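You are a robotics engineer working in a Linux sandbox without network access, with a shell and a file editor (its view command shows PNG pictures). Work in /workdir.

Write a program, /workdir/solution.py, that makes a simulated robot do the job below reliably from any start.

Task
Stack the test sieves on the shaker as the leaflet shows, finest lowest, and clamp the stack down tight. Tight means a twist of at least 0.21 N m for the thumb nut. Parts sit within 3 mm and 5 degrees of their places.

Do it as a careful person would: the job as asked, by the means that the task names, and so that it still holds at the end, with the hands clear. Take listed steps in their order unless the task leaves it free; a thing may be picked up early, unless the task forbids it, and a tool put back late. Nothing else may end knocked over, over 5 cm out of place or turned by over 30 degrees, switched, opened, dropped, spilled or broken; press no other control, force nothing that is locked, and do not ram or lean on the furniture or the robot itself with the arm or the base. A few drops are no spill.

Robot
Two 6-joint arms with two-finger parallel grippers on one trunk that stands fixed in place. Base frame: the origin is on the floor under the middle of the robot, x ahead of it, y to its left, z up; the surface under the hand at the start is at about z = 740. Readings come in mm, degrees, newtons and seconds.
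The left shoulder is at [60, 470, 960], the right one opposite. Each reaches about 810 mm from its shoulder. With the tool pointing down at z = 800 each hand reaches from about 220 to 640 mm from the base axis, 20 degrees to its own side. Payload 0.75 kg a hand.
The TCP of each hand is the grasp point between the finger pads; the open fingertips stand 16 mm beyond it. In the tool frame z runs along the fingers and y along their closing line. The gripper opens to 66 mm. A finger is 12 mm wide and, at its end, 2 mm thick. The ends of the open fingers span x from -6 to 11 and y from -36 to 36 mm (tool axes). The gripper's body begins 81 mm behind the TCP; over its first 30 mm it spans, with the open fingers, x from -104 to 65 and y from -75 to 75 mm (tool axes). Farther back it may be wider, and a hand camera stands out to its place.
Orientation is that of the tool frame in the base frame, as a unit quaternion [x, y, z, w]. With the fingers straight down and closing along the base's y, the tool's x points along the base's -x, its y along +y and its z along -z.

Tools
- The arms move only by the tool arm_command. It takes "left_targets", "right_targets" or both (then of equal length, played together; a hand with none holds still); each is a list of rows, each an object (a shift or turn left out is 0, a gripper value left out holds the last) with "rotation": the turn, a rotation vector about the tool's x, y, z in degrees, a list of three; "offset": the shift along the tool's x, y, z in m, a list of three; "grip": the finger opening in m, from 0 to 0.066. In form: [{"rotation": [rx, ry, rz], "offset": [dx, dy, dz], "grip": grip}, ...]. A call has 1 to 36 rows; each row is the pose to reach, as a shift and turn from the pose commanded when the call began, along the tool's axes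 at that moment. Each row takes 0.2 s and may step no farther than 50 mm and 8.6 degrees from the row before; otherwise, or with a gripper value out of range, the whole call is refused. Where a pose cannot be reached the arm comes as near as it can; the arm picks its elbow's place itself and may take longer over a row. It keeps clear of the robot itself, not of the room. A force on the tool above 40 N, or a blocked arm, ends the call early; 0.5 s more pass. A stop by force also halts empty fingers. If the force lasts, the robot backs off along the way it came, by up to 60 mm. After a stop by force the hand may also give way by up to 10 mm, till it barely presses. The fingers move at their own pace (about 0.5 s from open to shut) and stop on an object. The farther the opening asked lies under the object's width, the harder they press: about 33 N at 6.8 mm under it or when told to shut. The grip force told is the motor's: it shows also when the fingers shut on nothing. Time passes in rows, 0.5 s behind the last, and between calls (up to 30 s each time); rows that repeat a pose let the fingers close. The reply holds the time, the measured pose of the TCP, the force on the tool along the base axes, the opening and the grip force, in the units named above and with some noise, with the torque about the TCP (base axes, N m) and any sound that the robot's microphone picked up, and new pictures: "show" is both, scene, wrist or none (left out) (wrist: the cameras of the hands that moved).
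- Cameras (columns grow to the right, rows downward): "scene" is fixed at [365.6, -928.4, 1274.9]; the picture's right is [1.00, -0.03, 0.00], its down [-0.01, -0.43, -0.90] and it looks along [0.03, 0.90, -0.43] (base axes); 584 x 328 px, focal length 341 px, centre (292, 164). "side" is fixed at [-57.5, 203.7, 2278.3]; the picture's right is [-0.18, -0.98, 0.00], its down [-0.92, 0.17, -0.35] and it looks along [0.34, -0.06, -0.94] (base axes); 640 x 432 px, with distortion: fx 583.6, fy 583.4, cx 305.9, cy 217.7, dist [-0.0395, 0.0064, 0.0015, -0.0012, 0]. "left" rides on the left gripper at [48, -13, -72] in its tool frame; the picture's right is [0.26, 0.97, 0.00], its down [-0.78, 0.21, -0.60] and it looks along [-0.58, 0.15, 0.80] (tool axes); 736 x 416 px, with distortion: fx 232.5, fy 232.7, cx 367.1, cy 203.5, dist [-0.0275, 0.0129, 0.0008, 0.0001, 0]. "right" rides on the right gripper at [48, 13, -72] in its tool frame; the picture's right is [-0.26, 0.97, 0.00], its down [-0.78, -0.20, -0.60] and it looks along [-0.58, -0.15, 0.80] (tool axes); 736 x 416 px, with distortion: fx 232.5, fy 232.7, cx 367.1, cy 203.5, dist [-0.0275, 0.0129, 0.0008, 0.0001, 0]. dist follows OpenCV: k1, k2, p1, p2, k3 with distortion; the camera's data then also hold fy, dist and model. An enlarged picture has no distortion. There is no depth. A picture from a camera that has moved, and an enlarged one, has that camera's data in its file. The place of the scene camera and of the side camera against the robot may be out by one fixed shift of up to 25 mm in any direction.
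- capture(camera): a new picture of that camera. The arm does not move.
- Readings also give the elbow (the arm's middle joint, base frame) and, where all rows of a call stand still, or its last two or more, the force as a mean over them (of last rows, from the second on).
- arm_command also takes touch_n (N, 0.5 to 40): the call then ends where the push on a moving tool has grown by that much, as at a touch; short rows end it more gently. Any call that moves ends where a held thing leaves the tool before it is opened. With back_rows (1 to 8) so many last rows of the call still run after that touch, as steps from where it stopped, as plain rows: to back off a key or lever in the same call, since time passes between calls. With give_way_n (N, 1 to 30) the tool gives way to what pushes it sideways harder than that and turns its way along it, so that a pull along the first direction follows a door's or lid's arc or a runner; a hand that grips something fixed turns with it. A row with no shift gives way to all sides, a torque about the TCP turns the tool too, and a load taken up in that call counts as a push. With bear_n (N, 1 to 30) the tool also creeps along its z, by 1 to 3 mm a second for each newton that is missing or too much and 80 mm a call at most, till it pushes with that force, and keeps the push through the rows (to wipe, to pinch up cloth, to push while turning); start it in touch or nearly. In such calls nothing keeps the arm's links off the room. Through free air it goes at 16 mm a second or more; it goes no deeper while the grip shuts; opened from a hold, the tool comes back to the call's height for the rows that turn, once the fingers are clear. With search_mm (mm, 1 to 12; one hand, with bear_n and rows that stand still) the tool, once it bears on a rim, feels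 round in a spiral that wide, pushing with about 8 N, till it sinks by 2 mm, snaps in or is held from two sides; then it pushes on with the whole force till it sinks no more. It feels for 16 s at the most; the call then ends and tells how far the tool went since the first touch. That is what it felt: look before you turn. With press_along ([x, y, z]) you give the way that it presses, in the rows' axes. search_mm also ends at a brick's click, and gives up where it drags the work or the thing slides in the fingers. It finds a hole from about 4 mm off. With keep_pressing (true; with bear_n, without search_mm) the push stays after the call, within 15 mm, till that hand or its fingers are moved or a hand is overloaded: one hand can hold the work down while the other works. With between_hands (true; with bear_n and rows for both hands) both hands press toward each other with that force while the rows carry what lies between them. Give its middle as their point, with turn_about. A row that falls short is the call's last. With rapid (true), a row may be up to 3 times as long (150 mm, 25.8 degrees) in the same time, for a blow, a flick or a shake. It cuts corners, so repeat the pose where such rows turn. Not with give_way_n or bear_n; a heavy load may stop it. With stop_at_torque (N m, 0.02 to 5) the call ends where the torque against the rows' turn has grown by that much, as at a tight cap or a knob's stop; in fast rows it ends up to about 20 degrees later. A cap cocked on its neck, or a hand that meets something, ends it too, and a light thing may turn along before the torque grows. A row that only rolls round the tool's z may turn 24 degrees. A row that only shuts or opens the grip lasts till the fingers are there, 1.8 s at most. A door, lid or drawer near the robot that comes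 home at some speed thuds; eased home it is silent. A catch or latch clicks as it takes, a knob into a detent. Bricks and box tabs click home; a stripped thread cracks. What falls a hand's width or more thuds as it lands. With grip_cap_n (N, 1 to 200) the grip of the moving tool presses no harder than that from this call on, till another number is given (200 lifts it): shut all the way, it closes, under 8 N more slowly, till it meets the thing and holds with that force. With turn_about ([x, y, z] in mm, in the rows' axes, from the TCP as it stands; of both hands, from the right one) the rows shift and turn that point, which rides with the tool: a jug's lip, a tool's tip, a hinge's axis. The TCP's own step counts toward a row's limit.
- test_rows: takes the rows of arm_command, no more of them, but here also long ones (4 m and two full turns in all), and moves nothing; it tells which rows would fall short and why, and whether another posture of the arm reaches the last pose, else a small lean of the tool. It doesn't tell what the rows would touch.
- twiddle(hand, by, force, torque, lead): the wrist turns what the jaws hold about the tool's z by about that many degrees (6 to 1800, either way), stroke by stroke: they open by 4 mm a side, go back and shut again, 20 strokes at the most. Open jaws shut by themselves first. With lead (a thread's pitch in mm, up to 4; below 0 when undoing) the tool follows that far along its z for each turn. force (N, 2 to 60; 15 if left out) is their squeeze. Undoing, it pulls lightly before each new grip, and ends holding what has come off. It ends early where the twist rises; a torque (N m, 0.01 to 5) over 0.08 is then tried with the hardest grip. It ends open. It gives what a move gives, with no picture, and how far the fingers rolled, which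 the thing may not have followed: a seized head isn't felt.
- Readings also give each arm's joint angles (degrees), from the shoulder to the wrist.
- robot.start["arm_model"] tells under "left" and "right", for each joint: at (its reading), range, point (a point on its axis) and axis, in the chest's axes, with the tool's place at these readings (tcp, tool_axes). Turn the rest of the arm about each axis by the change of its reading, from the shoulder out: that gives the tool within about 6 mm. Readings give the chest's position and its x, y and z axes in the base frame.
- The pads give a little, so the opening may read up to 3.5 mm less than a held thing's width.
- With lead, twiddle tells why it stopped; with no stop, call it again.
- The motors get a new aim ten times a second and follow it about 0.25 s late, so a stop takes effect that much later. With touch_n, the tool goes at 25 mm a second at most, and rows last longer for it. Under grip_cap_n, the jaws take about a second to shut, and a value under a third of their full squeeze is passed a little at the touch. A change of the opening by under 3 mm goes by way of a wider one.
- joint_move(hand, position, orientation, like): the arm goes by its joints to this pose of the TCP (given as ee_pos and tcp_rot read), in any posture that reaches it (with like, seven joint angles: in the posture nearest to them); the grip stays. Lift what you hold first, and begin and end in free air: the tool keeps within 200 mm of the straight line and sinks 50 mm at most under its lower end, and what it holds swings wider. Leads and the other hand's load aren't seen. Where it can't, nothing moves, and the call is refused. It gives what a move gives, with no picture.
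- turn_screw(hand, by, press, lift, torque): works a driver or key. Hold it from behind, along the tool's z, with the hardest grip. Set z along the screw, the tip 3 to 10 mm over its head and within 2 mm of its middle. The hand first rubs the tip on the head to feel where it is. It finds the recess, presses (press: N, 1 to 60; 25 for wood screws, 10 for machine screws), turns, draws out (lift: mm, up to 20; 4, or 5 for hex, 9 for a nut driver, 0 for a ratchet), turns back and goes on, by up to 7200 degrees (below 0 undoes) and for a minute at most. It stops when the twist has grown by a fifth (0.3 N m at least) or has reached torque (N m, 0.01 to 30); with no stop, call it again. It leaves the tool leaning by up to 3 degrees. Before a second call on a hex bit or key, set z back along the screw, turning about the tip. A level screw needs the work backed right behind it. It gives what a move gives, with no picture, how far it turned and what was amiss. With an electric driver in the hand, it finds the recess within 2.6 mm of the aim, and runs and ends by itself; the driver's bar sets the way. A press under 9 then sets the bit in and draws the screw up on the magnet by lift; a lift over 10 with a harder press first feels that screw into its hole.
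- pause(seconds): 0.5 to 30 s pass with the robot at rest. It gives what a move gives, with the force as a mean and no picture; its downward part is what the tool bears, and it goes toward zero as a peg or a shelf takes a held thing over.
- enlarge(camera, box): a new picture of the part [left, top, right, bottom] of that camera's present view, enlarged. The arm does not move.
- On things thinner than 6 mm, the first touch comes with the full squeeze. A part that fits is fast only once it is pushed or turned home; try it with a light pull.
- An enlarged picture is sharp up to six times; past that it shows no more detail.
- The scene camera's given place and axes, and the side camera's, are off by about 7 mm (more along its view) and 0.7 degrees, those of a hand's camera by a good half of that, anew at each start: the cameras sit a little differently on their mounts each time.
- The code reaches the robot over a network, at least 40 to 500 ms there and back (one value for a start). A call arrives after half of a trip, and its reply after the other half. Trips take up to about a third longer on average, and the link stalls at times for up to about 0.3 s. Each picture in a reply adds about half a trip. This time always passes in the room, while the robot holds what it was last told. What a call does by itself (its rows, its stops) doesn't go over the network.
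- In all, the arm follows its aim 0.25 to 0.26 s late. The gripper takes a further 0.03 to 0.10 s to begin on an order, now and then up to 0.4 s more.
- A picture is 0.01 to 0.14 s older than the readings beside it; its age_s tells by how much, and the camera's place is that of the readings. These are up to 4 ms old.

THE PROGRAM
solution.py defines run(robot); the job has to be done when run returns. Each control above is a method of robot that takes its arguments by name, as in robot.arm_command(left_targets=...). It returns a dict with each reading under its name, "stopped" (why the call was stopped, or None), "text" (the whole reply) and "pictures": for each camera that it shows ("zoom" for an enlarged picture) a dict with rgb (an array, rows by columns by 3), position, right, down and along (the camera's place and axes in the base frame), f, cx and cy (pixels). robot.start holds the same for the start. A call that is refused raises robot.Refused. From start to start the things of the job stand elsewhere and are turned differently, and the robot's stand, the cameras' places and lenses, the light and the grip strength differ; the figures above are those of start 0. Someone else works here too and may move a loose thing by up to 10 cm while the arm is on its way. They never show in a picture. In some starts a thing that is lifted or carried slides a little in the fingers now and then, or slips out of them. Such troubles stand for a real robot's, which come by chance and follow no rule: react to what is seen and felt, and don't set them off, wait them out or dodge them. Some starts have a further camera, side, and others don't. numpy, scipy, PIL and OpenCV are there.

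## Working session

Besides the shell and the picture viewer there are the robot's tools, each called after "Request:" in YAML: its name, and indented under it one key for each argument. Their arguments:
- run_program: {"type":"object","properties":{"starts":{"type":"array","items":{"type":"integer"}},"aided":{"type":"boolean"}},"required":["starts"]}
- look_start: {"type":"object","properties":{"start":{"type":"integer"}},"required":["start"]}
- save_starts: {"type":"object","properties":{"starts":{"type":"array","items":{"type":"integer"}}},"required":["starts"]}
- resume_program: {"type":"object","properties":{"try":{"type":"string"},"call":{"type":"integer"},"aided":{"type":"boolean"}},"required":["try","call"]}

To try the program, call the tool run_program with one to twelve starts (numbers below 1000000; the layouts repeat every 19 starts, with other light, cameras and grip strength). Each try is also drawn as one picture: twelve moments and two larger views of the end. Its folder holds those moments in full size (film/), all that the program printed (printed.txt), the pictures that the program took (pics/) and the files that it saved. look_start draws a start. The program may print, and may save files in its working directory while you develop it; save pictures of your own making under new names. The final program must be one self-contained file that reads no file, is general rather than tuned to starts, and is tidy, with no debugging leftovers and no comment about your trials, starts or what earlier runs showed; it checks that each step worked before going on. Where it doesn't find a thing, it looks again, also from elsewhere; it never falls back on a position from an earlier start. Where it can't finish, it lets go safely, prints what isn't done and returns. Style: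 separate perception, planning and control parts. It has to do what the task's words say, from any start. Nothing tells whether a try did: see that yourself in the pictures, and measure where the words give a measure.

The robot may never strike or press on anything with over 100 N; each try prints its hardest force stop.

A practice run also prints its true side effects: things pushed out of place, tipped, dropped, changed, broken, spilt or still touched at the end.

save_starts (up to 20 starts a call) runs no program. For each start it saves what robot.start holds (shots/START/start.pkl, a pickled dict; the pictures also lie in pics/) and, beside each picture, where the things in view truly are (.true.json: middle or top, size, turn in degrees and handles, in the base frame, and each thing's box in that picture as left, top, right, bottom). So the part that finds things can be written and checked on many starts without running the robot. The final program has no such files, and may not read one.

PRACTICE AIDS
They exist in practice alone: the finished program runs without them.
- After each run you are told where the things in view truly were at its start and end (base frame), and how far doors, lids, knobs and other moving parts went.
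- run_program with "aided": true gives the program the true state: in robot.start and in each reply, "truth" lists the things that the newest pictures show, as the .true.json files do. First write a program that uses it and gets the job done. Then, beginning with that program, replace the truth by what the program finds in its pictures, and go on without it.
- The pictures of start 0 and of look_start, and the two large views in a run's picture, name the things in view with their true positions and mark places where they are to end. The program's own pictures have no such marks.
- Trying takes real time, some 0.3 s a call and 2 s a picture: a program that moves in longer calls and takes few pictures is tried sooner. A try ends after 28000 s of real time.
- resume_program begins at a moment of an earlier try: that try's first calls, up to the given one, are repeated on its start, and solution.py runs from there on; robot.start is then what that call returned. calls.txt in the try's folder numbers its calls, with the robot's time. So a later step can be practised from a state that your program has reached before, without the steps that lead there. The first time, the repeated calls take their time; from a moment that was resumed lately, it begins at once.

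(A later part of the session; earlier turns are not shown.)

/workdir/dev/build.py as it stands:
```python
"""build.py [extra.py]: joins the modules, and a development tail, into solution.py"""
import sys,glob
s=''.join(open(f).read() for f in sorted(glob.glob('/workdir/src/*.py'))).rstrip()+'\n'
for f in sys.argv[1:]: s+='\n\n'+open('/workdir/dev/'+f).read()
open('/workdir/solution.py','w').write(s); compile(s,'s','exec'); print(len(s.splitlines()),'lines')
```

```bash
cd /workdir; cat src/h_job.py
```

```text
# --------------------------------------------------------------------- job

class Job:
    STATIONS = [("left", 440, 110, 10), ("left", 335, 110, 0), ("left", 335, 480, 0), ("left", 440, 480, 10),
                ("right", 335, -290, 0), ("right", 440, -290, 10), ("right", 335, -110, 0), ("right", 410, -110, 10),
                ("left", 440, 300, 10), ("left", 335, 300, 0), ("right", 440, -470, 10), ("right", 335, -470, 0)]
    SIDE = {"left": 1, "right": -1}
    TIGHT = 0.21

    def __init__(self, robot):
        start = robot.start
        self.robot = robot
        self.belief = Belief({hand: Chain(start["arm_model"][hand], start["chest position"]) for hand in HANDS},
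                             {hand: inv(read_tool(start, hand)) @ read_camera(start["pictures"][hand]) for hand in HANDS}, SHAPES)
        self.bodies, self.scene, self.planner = self.belief.bodies, Scene(self.belief), Planner(self.belief)
        self.shaker = self.bodies["shaker"]
        self.arms = {hand: Arm(robot, hand, self.belief) for hand in HANDS}
        self.eyes = Eyes(robot, self.arms)
        self.parked, self.studs = set(), {}

    # Moving

    def go(self, hand, goal, opening=None):
        """Takes one hand to a pose by a free way, after getting the other out of the way."""
        for other in set(HANDS) - {hand} - self.parked:
            self.park(other)
        self.parked.discard(hand)
        self.travel(self.arms[hand], goal, opening)

    def travel(self, arm, goal, opening=None):
        if not arm.aim_known:
            arm.reset_aim()
        with self.planner.minding(OTHER[arm.hand]):
            path = self.planner.route(arm.hand, goal, max(opening or 0, arm.opening), arm.load)
        arm.follow(path, grip=opening)

    def park(self, hand):
        self.travel(self.arms[hand], shift(320, 430 * self.SIDE[hand], 1080) @ tool_down(0))
        self.parked.add(hand)

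    # Looking

    def survey(self, wanted):
        """Looks over the table, from one station after another, until these things are found."""
        for attempt, (hand, x, y, lean) in itertools.product(range(2), self.STATIONS):
            if all(body.pose is not None for body in wanted):
                break
            self.go(hand, shift(x + 30 * attempt, y, 1060 - lean) @ tool_down(-self.SIDE[hand] * (15 - 30 * attempt) * DEG, lean * DEG), 4)
            view = self.eyes.picture(hand, Eyes.AHEAD)
            self.scene.sweep(view)
            self.read_labels(view)
            if self.shaker.pose is not None:
                self.planner.fence()

    def read_labels(self, view):
        for name in RINGS[1:]:
            body = self.bodies[name]
            if body.pose is not None and not (body.label_known or body.placed or body.holder) and self.scene.shown(view, body) > 0.8:
                self.scene.read_label(view, body)

    def inspect(self, body):
        """Looks at a sieve from the side, to find its labels."""
        eyes = []
        while body.name in RINGS[1:] and not body.label_known and len(eyes) < 2:
            options = {hand: self.planner.viewpoint(hand, body.pose[:3, 3], 4, 18 * DEG, (160, 220, 300),
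                                                    lambda eye: sum(9 for other in eyes if norm(eye - other) < 60))
                       for hand in HANDS}
            hand = min(HANDS, key=lambda hand: options[hand][0])
            if options[hand][1] is None:
                return
            self.go(hand, options[hand][1], 4)
            eyes.append(self.belief.camera(hand)[:3, 3])
            view = self.eyes.on(hand, body)
            self.find_again(view, body)
            self.scene.read_label(view, body)

    def watcher(self, arm):
        """Brings the other hand to where it sees this one's load across this one's view, and returns it."""
        other, target = self.arms[OTHER[arm.hand]], self.belief.place(arm.load)[:3, 3]
        along = arm.tool()[:2, 0] / norm(arm.tool()[:2, 0])
        with self.planner.minding(arm.hand):
            _, tool = self.planner.viewpoint(other.hand, target, 66, 55 * DEG, (260, 330, 400),
                                             lambda eye: 3 * ((eye - target)[:2] @ along / norm(eye - target)) ** 2)
        if tool is None:
            raise Trouble(f"no view of the {arm.load.name} from the side")
        self.parked.discard(other.hand)
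        self.travel(other, tool, 66)
        return other

    def find_again(self, view, body):
        """Tracks a part that should stand on the table, or gives it up for lost."""
        if not self.scene.track(view, body, 0.65):
            body.pose = None
            self.scene.sweep(self.eyes.picture(view.hand))
            raise Trouble(f"the {body.name} is not where it was")

    def check_load(self, arm, view):
        if not self.scene.track_load(view, arm.load):
            raise Trouble(f"the {arm.load.name} is not in the hand")

    def track_stack(self, view):
        placed = sorted((body for body in self.belief.known() if body.placed), key=lambda body: body.pose[2, 3])
        for body in [self.shaker] + placed[-3 if self.bodies["yoke"].placed else -2:]:
            self.scene.track(view, body, 0.7, 0.04 if body is self.shaker else 0.12)

    # Picking and placing

    def pick(self, body, grip):
        arm, spot = self.arms[grip.hand], Fingers.pinch[:3, 3]
        spin = grip.spin - heading(body.pose)

        def goal(rise):
            return shift(z=rise) @ grip.spun(heading(body.pose) + spin).tool(body.pose)

        self.go(grip.hand, goal(45), body.shape.opening)
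        self.find_again(self.eyes.on(arm.hand, body), body)
        arm.dock(goal(17), spot, 0)
        self.find_again(self.eyes.on(arm.hand, body), body)
        arm.settle(goal(17), spot, 1.5, 3, 1.5 * DEG, 3)
        arm.sink(-arm.miss(goal(0), spot)[2])
        arm.grip(0)
        arm.load, body.placed = body, False
        self.belief.assume(body, inv(arm.tool()) @ body.pose, (1.2, 1.2, 0.8, 1.5, 1.5, 0.7), arm.hand)
        arm.lift(22)
        self.check_load(arm, self.eyes.on(arm.hand, body))

    def release(self, arm, rest, spread):
        """Opens the fingers and lifts them off the part, which should stay at rest."""
        body = arm.load
        arm.grip(body.shape.opening)
        arm.load = None
        self.belief.assume(body, rest, spread)
        arm.lift(30)
        return self.scene.track(self.eyes.on(arm.hand, body), body, 0.65)

    def set_down(self, arm, spot):
        body = arm.load
        self.go(arm.hand, shift(z=25) @ spot @ inv(body.pose))
        self.check_load(arm, self.eyes.on(arm.hand, body))
        arm.dock(shift(z=8) @ spot @ inv(body.pose), body.pose[:3, 3], 0)
        arm.sink(self.belief.place(body)[2, 3] - spot[2, 3] + 2.5)
        now = self.belief.place(body)
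        if not self.release(arm, upright(*now[:2, 3], spot[2, 3], heading(now)), (2, 2, 0.1, 0.1, 0.1, 1)):
            body.pose = None

    def recover(self):
        """Gets both hands empty and clear of the work."""
        for arm in self.arms.values():
            body = arm.load
            if not arm.aim_known:
                arm.reset_aim()
            if body:
                try:
                    self.check_load(arm, self.eyes.on(arm.hand, body))
                except Trouble:
                    arm.load = body.pose = body.holder = None
                    continue
                arm.lift(body.shape.entry + 10)
                self.set_down(arm, self.planner.resting_place(arm.hand, body))

    def seat(self, body, yaw=0.0):
        """Where a part belongs, a nut before it is turned down; yaw counts from the shaker's x."""
        if body.name in NUTS:
            return self.shaker.pose @ upright(0, self.studs[body.name], Shaker.tip + Nut.height - Nut.entry, yaw)
        order = STACK + ("yoke",)
        below = [self.bodies[name] for name in order[:order.index(body.name)]]
        height = Shaker.ring + sum(part.shape.pitch for part in below + [body])
        off = np.zeros(2)
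        if below and body.name in STACK:
            off = (inv(self.shaker.pose) @ below[-1].pose)[:2, 3]
            off *= max(0, 1 - 0.8 / (norm(off) + 1e-9))
        return self.shaker.pose @ upright(*off, height, yaw)

    def look_at_load(self, arm, watcher):
        view = self.eyes.on(arm.hand, arm.load)
        self.check_load(arm, view)
        self.track_stack(view)
        if watcher:
            view = self.eyes.on(watcher.hand, arm.load)
            self.track_stack(view)
            self.scene.track(view, arm.load, 0.7)

    def line_up(self, arm, watcher, goal):
        """Brings the held part to goal(), looking and correcting until it is there."""
        body = arm.load
        for _ in range(5):
            self.look_at_load(arm, watcher)
            tool, spot = goal() @ inv(body.pose), carry(body.pose, np.array([0, 0, -body.shape.height]))
            close = arm.near(tool, spot, 2.5, 4, 2 * DEG)
            if not arm.near(tool, spot, 5, 8, 4 * DEG):
                arm.dock(shift(z=2) @ tool, spot, 0)
            elif arm.settle(tool, spot, 0.65, 1.8, 1.0 * DEG) and close:
                return

    def insert(self, arm, yaw):
        """Lowers the held part into its seat, and sees that it stays there."""
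        body = arm.load
        entry = body.shape.entry

        def goal(rise):
            return shift(z=rise) @ self.seat(body, yaw)

        def height():
            return self.belief.place(body)[2, 3] - goal(0)[2, 3]

        self.go(arm.hand, goal(entry + 20) @ inv(body.pose))
        watcher = None if body.name in STACK else self.watcher(arm)
        for _ in range(4):
            self.line_up(arm, watcher, lambda: goal(entry + 3))
            arm.sink(height() + 2)
            if height() > 2.5:
                arm.sink(3)
            if height() < 3:
                break
            arm.lift(goal(entry + 9)[2, 3] - (self.belief.tool(arm.hand, arm.plan) @ body.pose)[2, 3])
        else:
            raise Trouble(f"the {body.name} does not go in")
        seen = self.release(arm, goal(0), body.shape.settling)
        off = inv(goal(0)) @ body.pose
        if not seen or abs(off[2, 3]) > 1.5 or tilt(off) > body.shape.askew:
            raise Trouble(f"the {body.name} does not sit in its place")
        self.belief.assume(body, goal(0) @ upright(*off[:2, 3], 0, heading(off)), (0.25, 0.25, 0.1, 0.1, 0.1, 0.3))
        body.placed = True

    def stack(self, body):
        """Takes a part to its seat, by way of a place on the table where one move does not do."""
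        seat = self.seat(body, 90 * DEG if body.name == "yoke" else 0)
        grips = self.planner.grips(body.shape, self.planner.spins_on(body, seat))
        endings = self.planner.ranked(body, grips, seat, (0, body.shape.entry + 16))
        for _ in range(4):
            self.survey([body])
            self.inspect(body)
            move = self.planner.move(body, seat, endings)
            arm, yaw = self.arms[move.grip.hand], heading(body.pose) + move.turn
            self.pick(body, move.grip)
            if move.spot is None:
                return self.insert(arm, yaw - heading(self.shaker.pose))
            self.set_down(arm, move.spot @ turn_z(yaw))
        raise Trouble(f"the {body.name} does not get to its place")

    # Screwing

    def gap_under(self, arm, nut):
        """Looks how far a nut on its stud still is above the yoke."""
        self.belief.loosen(nut, (0, 0, 1.2, 0, 0, 0))
        view = self.eyes.on(arm.hand, nut)
        self.track_stack(view)
        return (inv(self.shaker.pose) @ nut.pose)[2, 3] - Nut.height - Shaker.shoulder - Yoke.height

    def swing(self, arm, nut, grips, press=0.0, **options):
        """Takes the hand round a nut's axis through these grips."""
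        arm.follow([self.belief.posture_for(arm.hand, shift(z=-press) @ grip.tool(nut.pose)) for grip in grips],
                   swing=8 * DEG, **options)

    def stroke(self, arm, nut, sweep, press):
        """Grips the nut, turns it on and goes back; tells whether it turned freely all the way."""
        arm.settle(sweep[0].tool(nut.pose), Fingers.pinch[:3, 3], 2.5, 2.5, 2 * DEG, 2)
        arm.grip(0)
        try:
            self.swing(arm, nut, sweep[1:], press, stop_at_torque=0.3)
        except Stopped:
            arm.grip(Nut.opening)
            arm.reset_aim()
            spin = heading(arm.tool() @ turn_y(math.pi))
            self.swing(arm, nut, [grip for grip in sweep[::-1] if grip.spin > spin] or sweep[:1])
            return False
        arm.grip(Nut.opening)
        nut.pose = shift(z=-Nut.lead * (sweep[0].spin - sweep[-1].spin) / (2 * math.pi)) @ nut.pose
        self.swing(arm, nut, sweep[-2::-1])
        return True

    def tighten(self, arm, nut, sweep):
        """Turns the nut on in small steps, and tells what twist it bore beyond the joints' friction."""
        start = max(1, len(sweep) // 2 - 3)
        self.swing(arm, nut, sweep[1:start + 1])
        friction, twists = arm.wrench[5], [0.0]
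        arm.grip(0)
        for spin in np.arange(sweep[start].spin, max(sweep[-1].spin, sweep[start].spin - 55 * DEG), -3 * DEG)[1:]:
            self.swing(arm, nut, [sweep[0].spun(spin)])
            twists.append(arm.wrench[5] - friction)
            if min(twists[-2:]) > 2 * self.TIGHT:
                break
        arm.grip(Nut.opening)
        self.swing(arm, nut, [grip for grip in sweep[::-1] if grip.spin > spin])
        return sorted(twists)[-2]

    def screw(self, nut):
        """Runs a nut down its stud, stroke by stroke, and tightens it."""
        sweep = self.planner.sweep(nut)
        arm = self.arms[sweep[0].hand]
        self.go(arm.hand, shift(z=25) @ sweep[0].tool(nut.pose), Nut.opening)
        gap = self.gap_under(arm, nut)
        arm.dock(sweep[0].tool(nut.pose), Fingers.pinch[:3, 3], 0)
        for _ in range(24):
            strokes = math.ceil(min(1.2, max(gap, 0.1) / Nut.lead) * 2 * math.pi / (sweep[0].spin - sweep[-1].spin))
            free = all(self.stroke(arm, nut, sweep, 2.0 if gap > 5 else 0.0) for _ in range(strokes))
            before, gap = gap, self.gap_under(arm, nut)
            stuck = not free or gap > before - 0.15
            if stuck and gap < 1.5 and self.tighten(arm, nut, sweep) > 1.45 * self.TIGHT:
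                return arm.lift(35)
        raise Trouble(f"the {nut.name} does not get tight")

    # The whole job

    def persist(self, step, *arguments):
        """Does a step, and after trouble clears up and does it again."""
        for tries_left in range(7, -1, -1):
            try:
                return step(*arguments)
            except Trouble:
                self.recover()
                if not tries_left:
                    raise

    def begin(self):
        for hand in HANDS:
            self.scene.track_fingers(self.eyes.lenses[hand])
        self.survey(self.bodies.values())

    def run(self):
        self.begin()
        for name in STACK + ("yoke",):
            self.persist(self.stack, self.bodies[name])
        self.clamp()

    def clamp(self):
        nuts = sorted((self.bodies[name] for name in NUTS), key=lambda nut: 0 if nut.pose is None else nut.pose[1, 3])
        self.studs = {nuts[0].name: -Shaker.span, nuts[1].name: Shaker.span}
        for nut in nuts:
            self.persist(self.stack, nut)
            self.persist(self.screw, nut)
        for hand in HANDS:
            self.park(hand)


def run(robot):
    Job(robot).run()
```

```bash
cd /workdir/runs/027_start2; grep -E "MOVE|TROUBLE|REFUSED|REPLY|rests|GAP|TWIST|END|Error|swing|release|sink" log.txt | cut -c1-190; cat printed.txt | head
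```

```text
[291 0s] MOVE first nut  left twist 0 lean 16 spin 15 turn -45 cost 0.8 None 0.1s
[297 469s]   sink 16.7 [-0.15 -0.13 -0.48 -0.02  0.27 -0.11] F [ 1.3  -2.2   3.7   0.1   0.03 -0.02] w 50.3
[313 492s]   sink 9.8 [ 0.54  0.22 -1.67 -0.1   0.01 -0.23] F [ 4.6  -4.6  12.    0.1   0.3  -0.07] w 30.8
[313 492s]  release first nut [-0.22 -0.77 -0.33  0.5   0.15  0.46]
[316 495s]  rests True [-0.19  0.07  0.07 -0.11  0.04 -0.  ]
[319 504s]  GAP 7.21 [ -0.16   0.15  -0.29   0.     0.   -44.11]
[323 514s]   swing -110 lean 24 [ 1.03  0.06  2.87 -0.17 -0.08  0.22] [-17.    10.4    0.7   -0.01  -0.37   0.13] 30.3
[325 520s]   swing 30 lean 24 [ 0.66 -0.11  0.97  0.17 -0.06 -0.03] [-11.2   13.9   -4.2   -0.02   0.07  -0.12] 50.3
[327 527s]   swing -110 lean 24 [ 1.42  1.16  1.78 -0.09 -0.06  0.05] [-16.5    9.8    0.9   -0.05  -0.29   0.12] 30.8
[329 533s]   swing 30 lean 24 [ 0.05  0.15  0.7  -0.08 -0.14  0.2 ] [-10.4   13.4   -3.6   -0.05   0.09  -0.13] 49.9
[331 539s]   swing -110 lean 24 [ 1.35  1.51  1.31 -0.17 -0.04  0.4 ] [-15.     8.6    0.7   -0.01  -0.32   0.15] 30.9
[333 545s]   swing 30 lean 24 [ 0.28 -0.09  1.12 -0.24 -0.28 -0.09] [-11.2   12.9   -4.5   -0.07   0.07  -0.11] 50.1
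[335 552s]   swing -110 lean 24 [1.38 1.19 1.29 0.02 0.02 0.11] [-16.9    9.4   -0.8   -0.29  -0.32   0.1 ] 30.1
[337 558s]   swing 30 lean 24 [ 0.14  0.14  0.94  0.04  0.02 -0.05] [-10.5   13.5   -4.4   -0.04   0.04  -0.12] 50.5
[338 558s]  GAP 5.49 [ -0.21   0.13  -2.01   0.01   0.   -44.11]
[340 566s]   swing -110 lean 24 [ 1.51  1.37  1.5  -0.02  0.14  0.21] [-15.3    9.1    0.9    0.01   0.09   0.14] 31.2
[342 572s]   swing 30 lean 24 [ 0.55  0.3   1.28 -0.16 -0.25  0.06] [-10.9   13.    -4.4    0.01   0.06  -0.13] 49.8
[344 579s]   swing -110 lean 24 [ 1.32  1.06  1.52 -0.07 -0.03  0.16] [-16.1    9.3    0.4   -0.09  -0.29   0.11] 30.9
[346 585s]   swing 30 lean 24 [ 0.42 -0.12  1.32 -0.14 -0.02  0.27] [-11.2   13.4   -4.7   -0.08   0.05  -0.13] 50.3
[348 592s]   swing -110 lean 24 [ 1.11  0.96  1.73 -0.07 -0.03  0.15] [-15.8   10.3    0.2   -0.01  -0.13   0.14] 30.1
[350 598s]   swing 30 lean 24 [ 0.62  0.2   1.13 -0.    0.04  0.04] [-10.2   14.2   -4.9   -0.07   0.07  -0.12] 50.5
[352 605s]   swing -110 lean 24 [ 1.22  0.75  1.45 -0.13 -0.03  0.42] [-15.4    9.2   -0.3   -0.09  -0.26   0.12] 31.0
[354 611s]   swing 30 lean 24 [ 0.32 -0.03  0.85 -0.11  0.01  0.03] [-11.8   14.1   -4.9   -0.05   0.07  -0.08] 49.6
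[355 611s]  GAP 3.61 [ -0.23   0.11  -3.89   0.01  -0.   -44.11]
[357 618s]   swing -110 lean 24 [ 1.07  0.88  1.13 -0.12  0.06  0.12] [-15.2    8.5   -1.    -0.02  -0.38   0.13] 31.1
[359 624s]   swing 30 lean 24 [ 0.67  0.04  1.49 -0.07 -0.08 -0.09] [-10.2   13.3   -5.    -0.06   0.04  -0.09] 50.3
[361 631s]   swing -110 lean 24 [ 1.21  0.69  1.8  -0.24  0.28  0.21] [-15.3    7.9    0.1    0.12  -0.4    0.13] 30.4
[363 637s]   swing 30 lean 24 [-0.25  0.76  1.29  0.04 -0.05 -0.06] [-11.6   13.1   -4.6   -0.04   0.1   -0.11] 50.7
[365 644s]   swing -110 lean 24 [ 1.35  1.3   1.24 -0.06 -0.04  0.11] [-15.5    9.4   -0.3   -0.01  -0.2    0.16] 30.7
[367 650s]   swing 30 lean 24 [ 0.6   0.37  1.39  0.06 -0.19  0.06] [-11.4   14.5   -4.9   -0.07   0.05  -0.11] 49.6
[369 657s]   swing -110 lean 24 [ 1.21  1.01  1.5  -0.18  0.14  0.07] [-15.2    8.9   -1.1    0.06  -0.32   0.11] 31.2
[371 663s]   swing 30 lean 24 [ 0.69  0.04  1.42  0.01 -0.08  0.15] [-11.2   13.1   -3.6   -0.01   0.04  -0.13] 50.1
[372 663s]  GAP 1.68 [ -0.26   0.08  -5.82   0.01  -0.   -44.11]
[374 671s]   swing -110 lean 24 [ 1.06  1.02  1.41 -0.18  0.14  0.06] [-16.7    9.7    0.1    0.    -0.27   0.18] 30.6
[376 677s]   swing 30 lean 24 [ 0.21  0.22  1.53 -0.01 -0.08  0.26] [-10.6   13.2   -4.2   -0.06   0.01  -0.13] 49.4
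[378 684s]   swing -110 lean 24 [ 1.3   1.19  1.63 -0.27 -0.02  0.37] [-15.1    9.4    0.5   -0.08  -0.21   0.15] 30.8
[380 690s]   swing 30 lean 24 [ 0.2   0.72  1.64  0.04 -0.05 -0.09] [-9.5  11.9  -3.4  -0.05  0.03 -0.11] 49.6
[382 697s]   swing -110 lean 24 [ 1.07  0.8   1.87 -0.34  0.07  0.34] [-3.8   1.4   0.2   0.27  0.03  0.19] 31.2
[384 703s]   swing 30 lean 24 [ 0.5  -0.06  1.35  0.2   0.09  0.17] [-9.9  13.1  -2.9  -0.08  0.02 -0.13] 50.2
[386 708s]    REPLY arm_command stopped in row 11 (left hand): the torque grew by the amount asked; the commanded pose is now the measured one ['stopped in row 11 (left hand): the torque gre
[389 714s]   swing 30 lean 24 [ 0.2   0.71  1.56  0.02 -0.05  0.01] [-10.2   12.4   -5.    -0.09   0.04  -0.09] 50.3
[390 714s]  GAP 0.09 [ -0.29   0.06  -7.41   0.02  -0.   -44.11]
[391 717s]   swing -10 lean 24 [ 0.19 -0.53 -0.75  0.08 -0.2  -0.22] [ 10.1  -11.5    2.2    0.06   0.04   0.11] 50.3
[393 719s]   swing -13 lean 24 [ 0.45  0.44 -0.59  0.27  0.04 -0.4 ] [  9.9  -12.5    1.1    0.34  -0.04   0.47] 30.3
[394 720s]   swing -16 lean 24 [ 0.69  0.41 -0.6   0.59 -0.09 -0.77] [  9.5  -11.4    0.8    0.19  -0.03   0.6 ] 30.4
[395 721s]   swing -19 lean 24 [ 0.1   0.5  -0.56  0.53 -0.04 -0.85] [  8.9  -10.     1.6    0.18  -0.04   0.67] 30.4
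[397 725s]   swing 30 lean 24 [ 0.61 -0.08  1.43 -0.08  0.17  0.22] [-11.3   14.1   -3.8   -0.08   0.04  -0.08] 50.2
[397 725s]  TWIST 0.49
[398 727s] MOVE second nut  left twist 0 lean 0 spin 330 turn 15 cost 0.2 None 0.1s
[404 736s]   sink 16.4 [ 0.08 -0.25 -0.09 -0.15  0.1  -0.12] F [ 1.4  -0.9   3.4   0.    0.09 -0.03] w 50.2
[424 766s]   sink 9.2 [-0.38  0.45 -1.38 -0.13 -0.1   0.03] F [ 4.   -1.1   8.3   0.13  0.29 -0.13] w 30.9
[424 766s]  release second nut [-0.22 -0.06 -0.62 -0.2   0.05 -0.07]
[427 768s]  rests True [-0.07  0.06  0.09  0.5   0.08  0.  ]
[430 779s]  GAP 7.18 [-0.1  -0.   -0.32  0.    0.   15.93]
[435 790s]   swing -110 lean 0 [ 0.57  0.48  2.21 -0.23 -0.02  0.06] [ 7.4  -4.1  -0.5  -0.16 -0.21  0.12] 30.2
[438 798s]   swing 70 lean 0 [-0.69 -0.85 -0.6   0.02  0.31 -0.07] [ 8.7  -4.3   1.1  -0.11 -0.05 -0.1 ] 50.5
[441 807s]   swing -110 lean 0 [1.11 1.53 0.26 0.09 0.32 0.05] [ 6.9  -3.2   0.2  -0.14 -0.01  0.13] 30.6
[444 815s]   swing 70 lean 0 [-1.18 -0.9  -1.18 -0.14  0.34  0.04] [ 9.3  -4.7   1.   -0.13 -0.07 -0.1 ] 50.3
[447 823s]   swing -110 lean 0 [ 1.28  1.74 -0.46  0.11  0.48  0.14] [ 4.2  -2.7  -0.6  -0.25 -0.03  0.13] 30.3
[450 831s]   swing 70 lean 0 [-0.78 -0.71 -1.08 -0.21  0.44  0.18] [12.1  -5.2   2.8   0.01  0.09 -0.09] 50.3
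[451 831s]  GAP 5.32 [-0.1  -0.02 -2.18  0.    0.   15.93]
[454 840s]   swing -110 lean 0 [ 0.95  1.1  -0.37  0.08  0.32  0.05] [10.4  -6.    4.8   0.05  0.45  0.13] 30.5
[457 848s]   swing 70 lean 0 [-0.92 -1.04 -1.32 -0.18  0.17 -0.06] [ 8.2  -4.5   0.5  -0.1  -0.04 -0.09] 50.3
[460 856s]   swing -110 lean 0 [ 1.37  2.08 -0.29  0.08  0.31 -0.12] [ 8.   -5.    3.1  -0.13  0.01  0.16] 30.2
[463 864s]   swing 70 lean 0 [-0.98 -1.21 -1.24 -0.02  0.57  0.16] [11.9  -7.1   2.8   0.07  0.09 -0.09] 50.5
[466 872s]   swing -110 lean 0 [ 1.33  1.59 -0.41  0.11  0.47  0.02] [ 4.7  -3.3  -0.4  -0.26  0.09  0.19] 30.6
[469 880s]   swing 70 lean 0 [-1.15 -0.92 -1.38 -0.05  0.41  0.17] [10.6  -6.    2.5   0.01  0.08 -0.08] 50.2
[470 880s]  GAP 3.52 [-0.11 -0.03 -3.98  0.    0.   15.93]
[473 890s]   swing -110 lean 0 [ 1.14  1.54 -0.47 -0.04  0.09  0.05] [ 6.4  -4.5  -0.1  -0.09 -0.04  0.17] 30.3
[476 898s]   swing 70 lean 0 [-1.12 -0.95 -1.53 -0.05  0.4   0.01] [11.5  -5.4   2.6  -0.07  0.06 -0.09] 50.4
[479 907s]   swing -110 lean 0 [ 1.04  1.16 -0.11  0.02 -0.01 -0.12] [ 6.   -3.1  -0.8  -0.26 -0.35  0.1 ] 30.4
[482 915s]   swing 70 lean 0 [-1.03 -0.86 -1.43 -0.12  0.5   0.16] [ 8.5  -4.6   0.3  -0.05  0.   -0.09] 50.2
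[485 925s]   swing -110 lean 0 [ 1.02  1.43 -0.7  -0.11  0.18  0.03] [ 7.   -2.7   1.1  -0.23 -0.32  0.1 ] 30.2
[488 933s]   swing 70 lean 0 [-0.65 -1.34 -0.27 -0.02  0.56  0.12] [10.3  -6.    1.7  -0.02  0.02 -0.11] 50.6
[489 933s]  GAP 1.65 [-0.12 -0.04 -5.85  0.    0.   15.93]
[492 943s]   swing -110 lean 0 [ 1.08  1.5  -0.12 -0.11  0.19  0.27] [ 9.4  -5.4  -0.3  -0.15 -0.19  0.15] 30.1
[495 951s]   swing 70 lean 0 [-1.14 -1.5  -1.48 -0.15  0.34  0.16] [12.4  -6.4   3.4  -0.01  0.1  -0.07] 50.5
[498 961s]   swing -110 lean 0 [ 1.25  1.73 -0.87  0.08  0.32  0.26] [13.4  -6.5   3.2   0.09  0.45  0.14] 30.1
[501 969s]   swing 70 lean 0 [-1.08 -1.39 -1.2  -0.12  0.49 -0.12] [ 9.5  -4.6   0.7  -0.06 -0.02 -0.13] 50.3
[504 980s]   swing -110 lean 0 [ 1.28  2.01 -0.18 -0.02  0.25  0.09] [ 6.4  -3.8   1.   -0.27 -0.27  0.18] 29.9
[507 988s]   swing 70 lean 0 [-1.67 -1.59 -1.15 -0.05  0.41  0.14] [12.3  -5.8   2.5  -0.01  0.11 -0.09] 50.3
[508 988s]  GAP -0.26 [-0.12 -0.04 -7.76  0.01  0.   15.93]
[510 992s]    REPLY arm_command stopped in row 4 (left hand): the torque grew by the amount asked; the commanded pose is now the measured one ['stopped in row 4 (left hand): the torque grew 
[513 996s]   swing 70 lean 0 [-0.22  0.49 -0.45  0.11  0.36  0.13] [10.5  -4.3   0.9  -0.1  -0.04 -0.08] 50.3
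[514 996s]  GAP -0.08 [-0.12 -0.05 -7.58  0.01  0.   15.93]
[515 999s]   swing 10 lean 0 [-0.2  -0.17  0.26 -0.18 -0.   -0.28] [-11.     5.3   -3.    -0.04  -0.04   0.12] 50.3
[517 1001s]   swing 7 lean 0 [-0.37  0.01  0.25 -0.14 -0.04 -0.97] [-7.7   2.3   0.1   0.03 -0.02  0.57] 31.0
[518 1002s]   swing 4 lean 0 [-0.35  0.03  0.28 -0.22  0.05 -1.12] [-6.3   1.9  -0.3   0.07 -0.01  0.53] 31.3
[519 1004s]   swing 1 lean 0 [-0.63 -0.05  0.16 -0.17  0.04 -0.91] [-10.6    5.6    0.4   -0.05  -0.1    0.47] 31.4
[520 1004s]   swing -2 lean 0 [-0.52 -0.02  0.15 -0.13  0.03 -0.82] [-8.2   3.8   0.5   0.01 -0.02  0.43] 31.3
[521 1006s]   swing -5 lean 0 [-0.52  0.01  0.14 -0.09  0.01 -0.72] [-7.5   3.3   0.2   0.02 -0.05  0.32] 31.0
[522 1007s]   swing -8 lean 0 [-0.63  0.13  0.33 -0.05  0.   -0.39] [-7.3   3.5  -0.4   0.   -0.04  0.27] 30.7
[523 1008s]   swing -11 lean 0 [-0.44  0.14  0.35 -0.14 -0.01 -0.4 ] [-4.8   3.2   0.4   0.13  0.04  0.2 ] 30.3
[524 1009s]   swing -14 lean 0 [-0.47  0.19  0.34 -0.12 -0.03 -0.63] [-7.    4.5  -0.6   0.05 -0.03  0.47] 30.3
[525 1010s]   swing -17 lean 0 [-0.5   0.15  0.33 -0.1  -0.06 -1.06] [-7.4   2.2   0.1   0.02 -0.05  0.67] 30.3
[526 1011s]   swing -20 lean 0 [-0.33  0.3   0.32 -0.08 -0.08 -1.28] [-11.4    4.8   -0.4   -0.01  -0.16   0.69] 30.6
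[528 1016s]   swing 70 lean 0 [-0.69  0.03 -0.97  0.07  0.2  -0.26] [ 7.1  -2.9   0.1  -0.09 -0.03 -0.08] 50.6
[528 1016s]  TWIST 0.55
[531 1023s] END cpu 15
```

View /workdir/runs/027_start2/film.png

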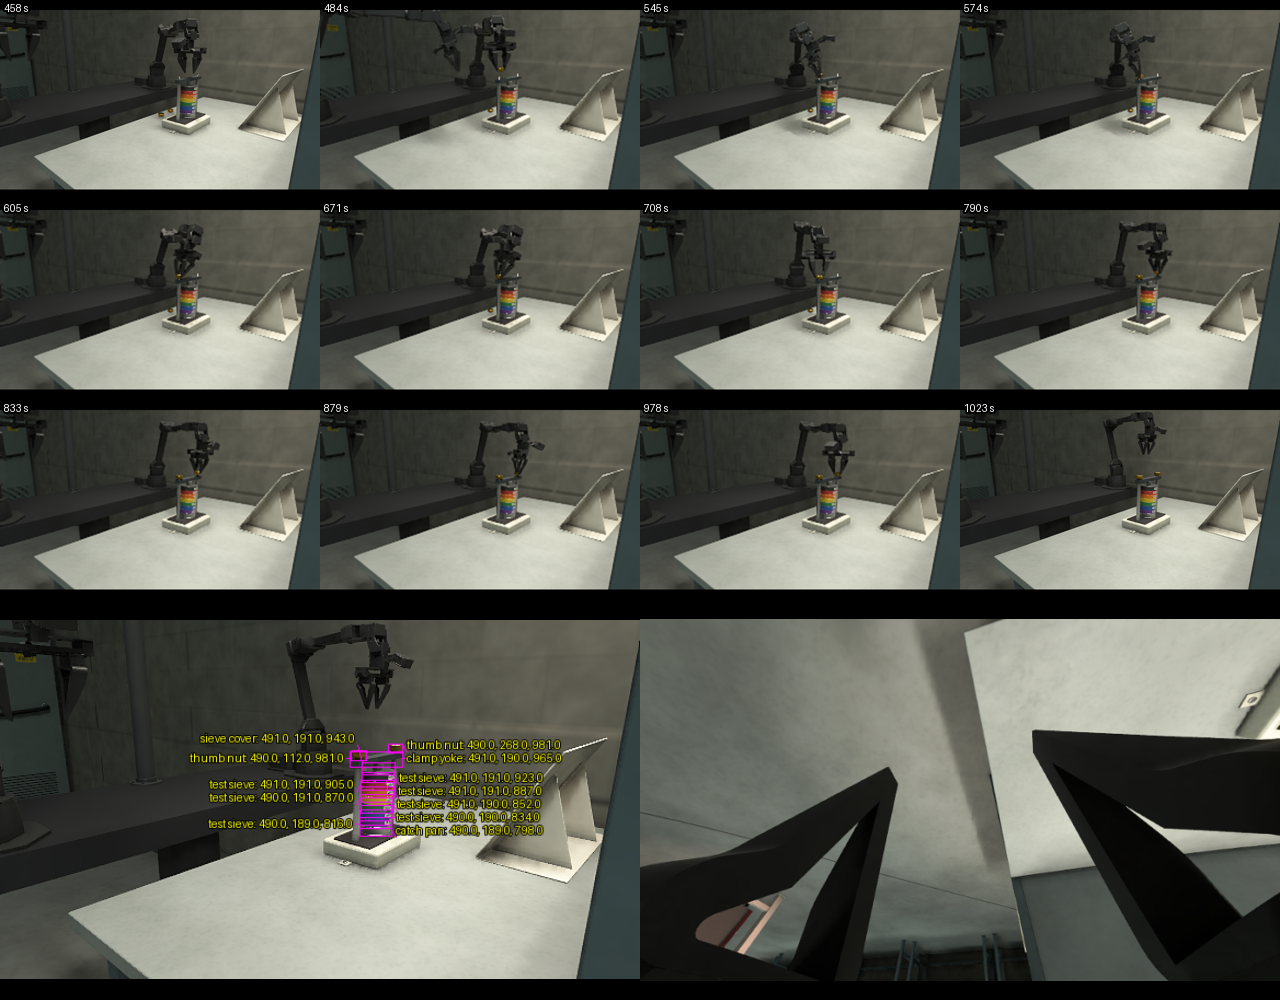

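```bash
cd /workdir; python dev/build.py spy.py
```

```text
1818 lines
```

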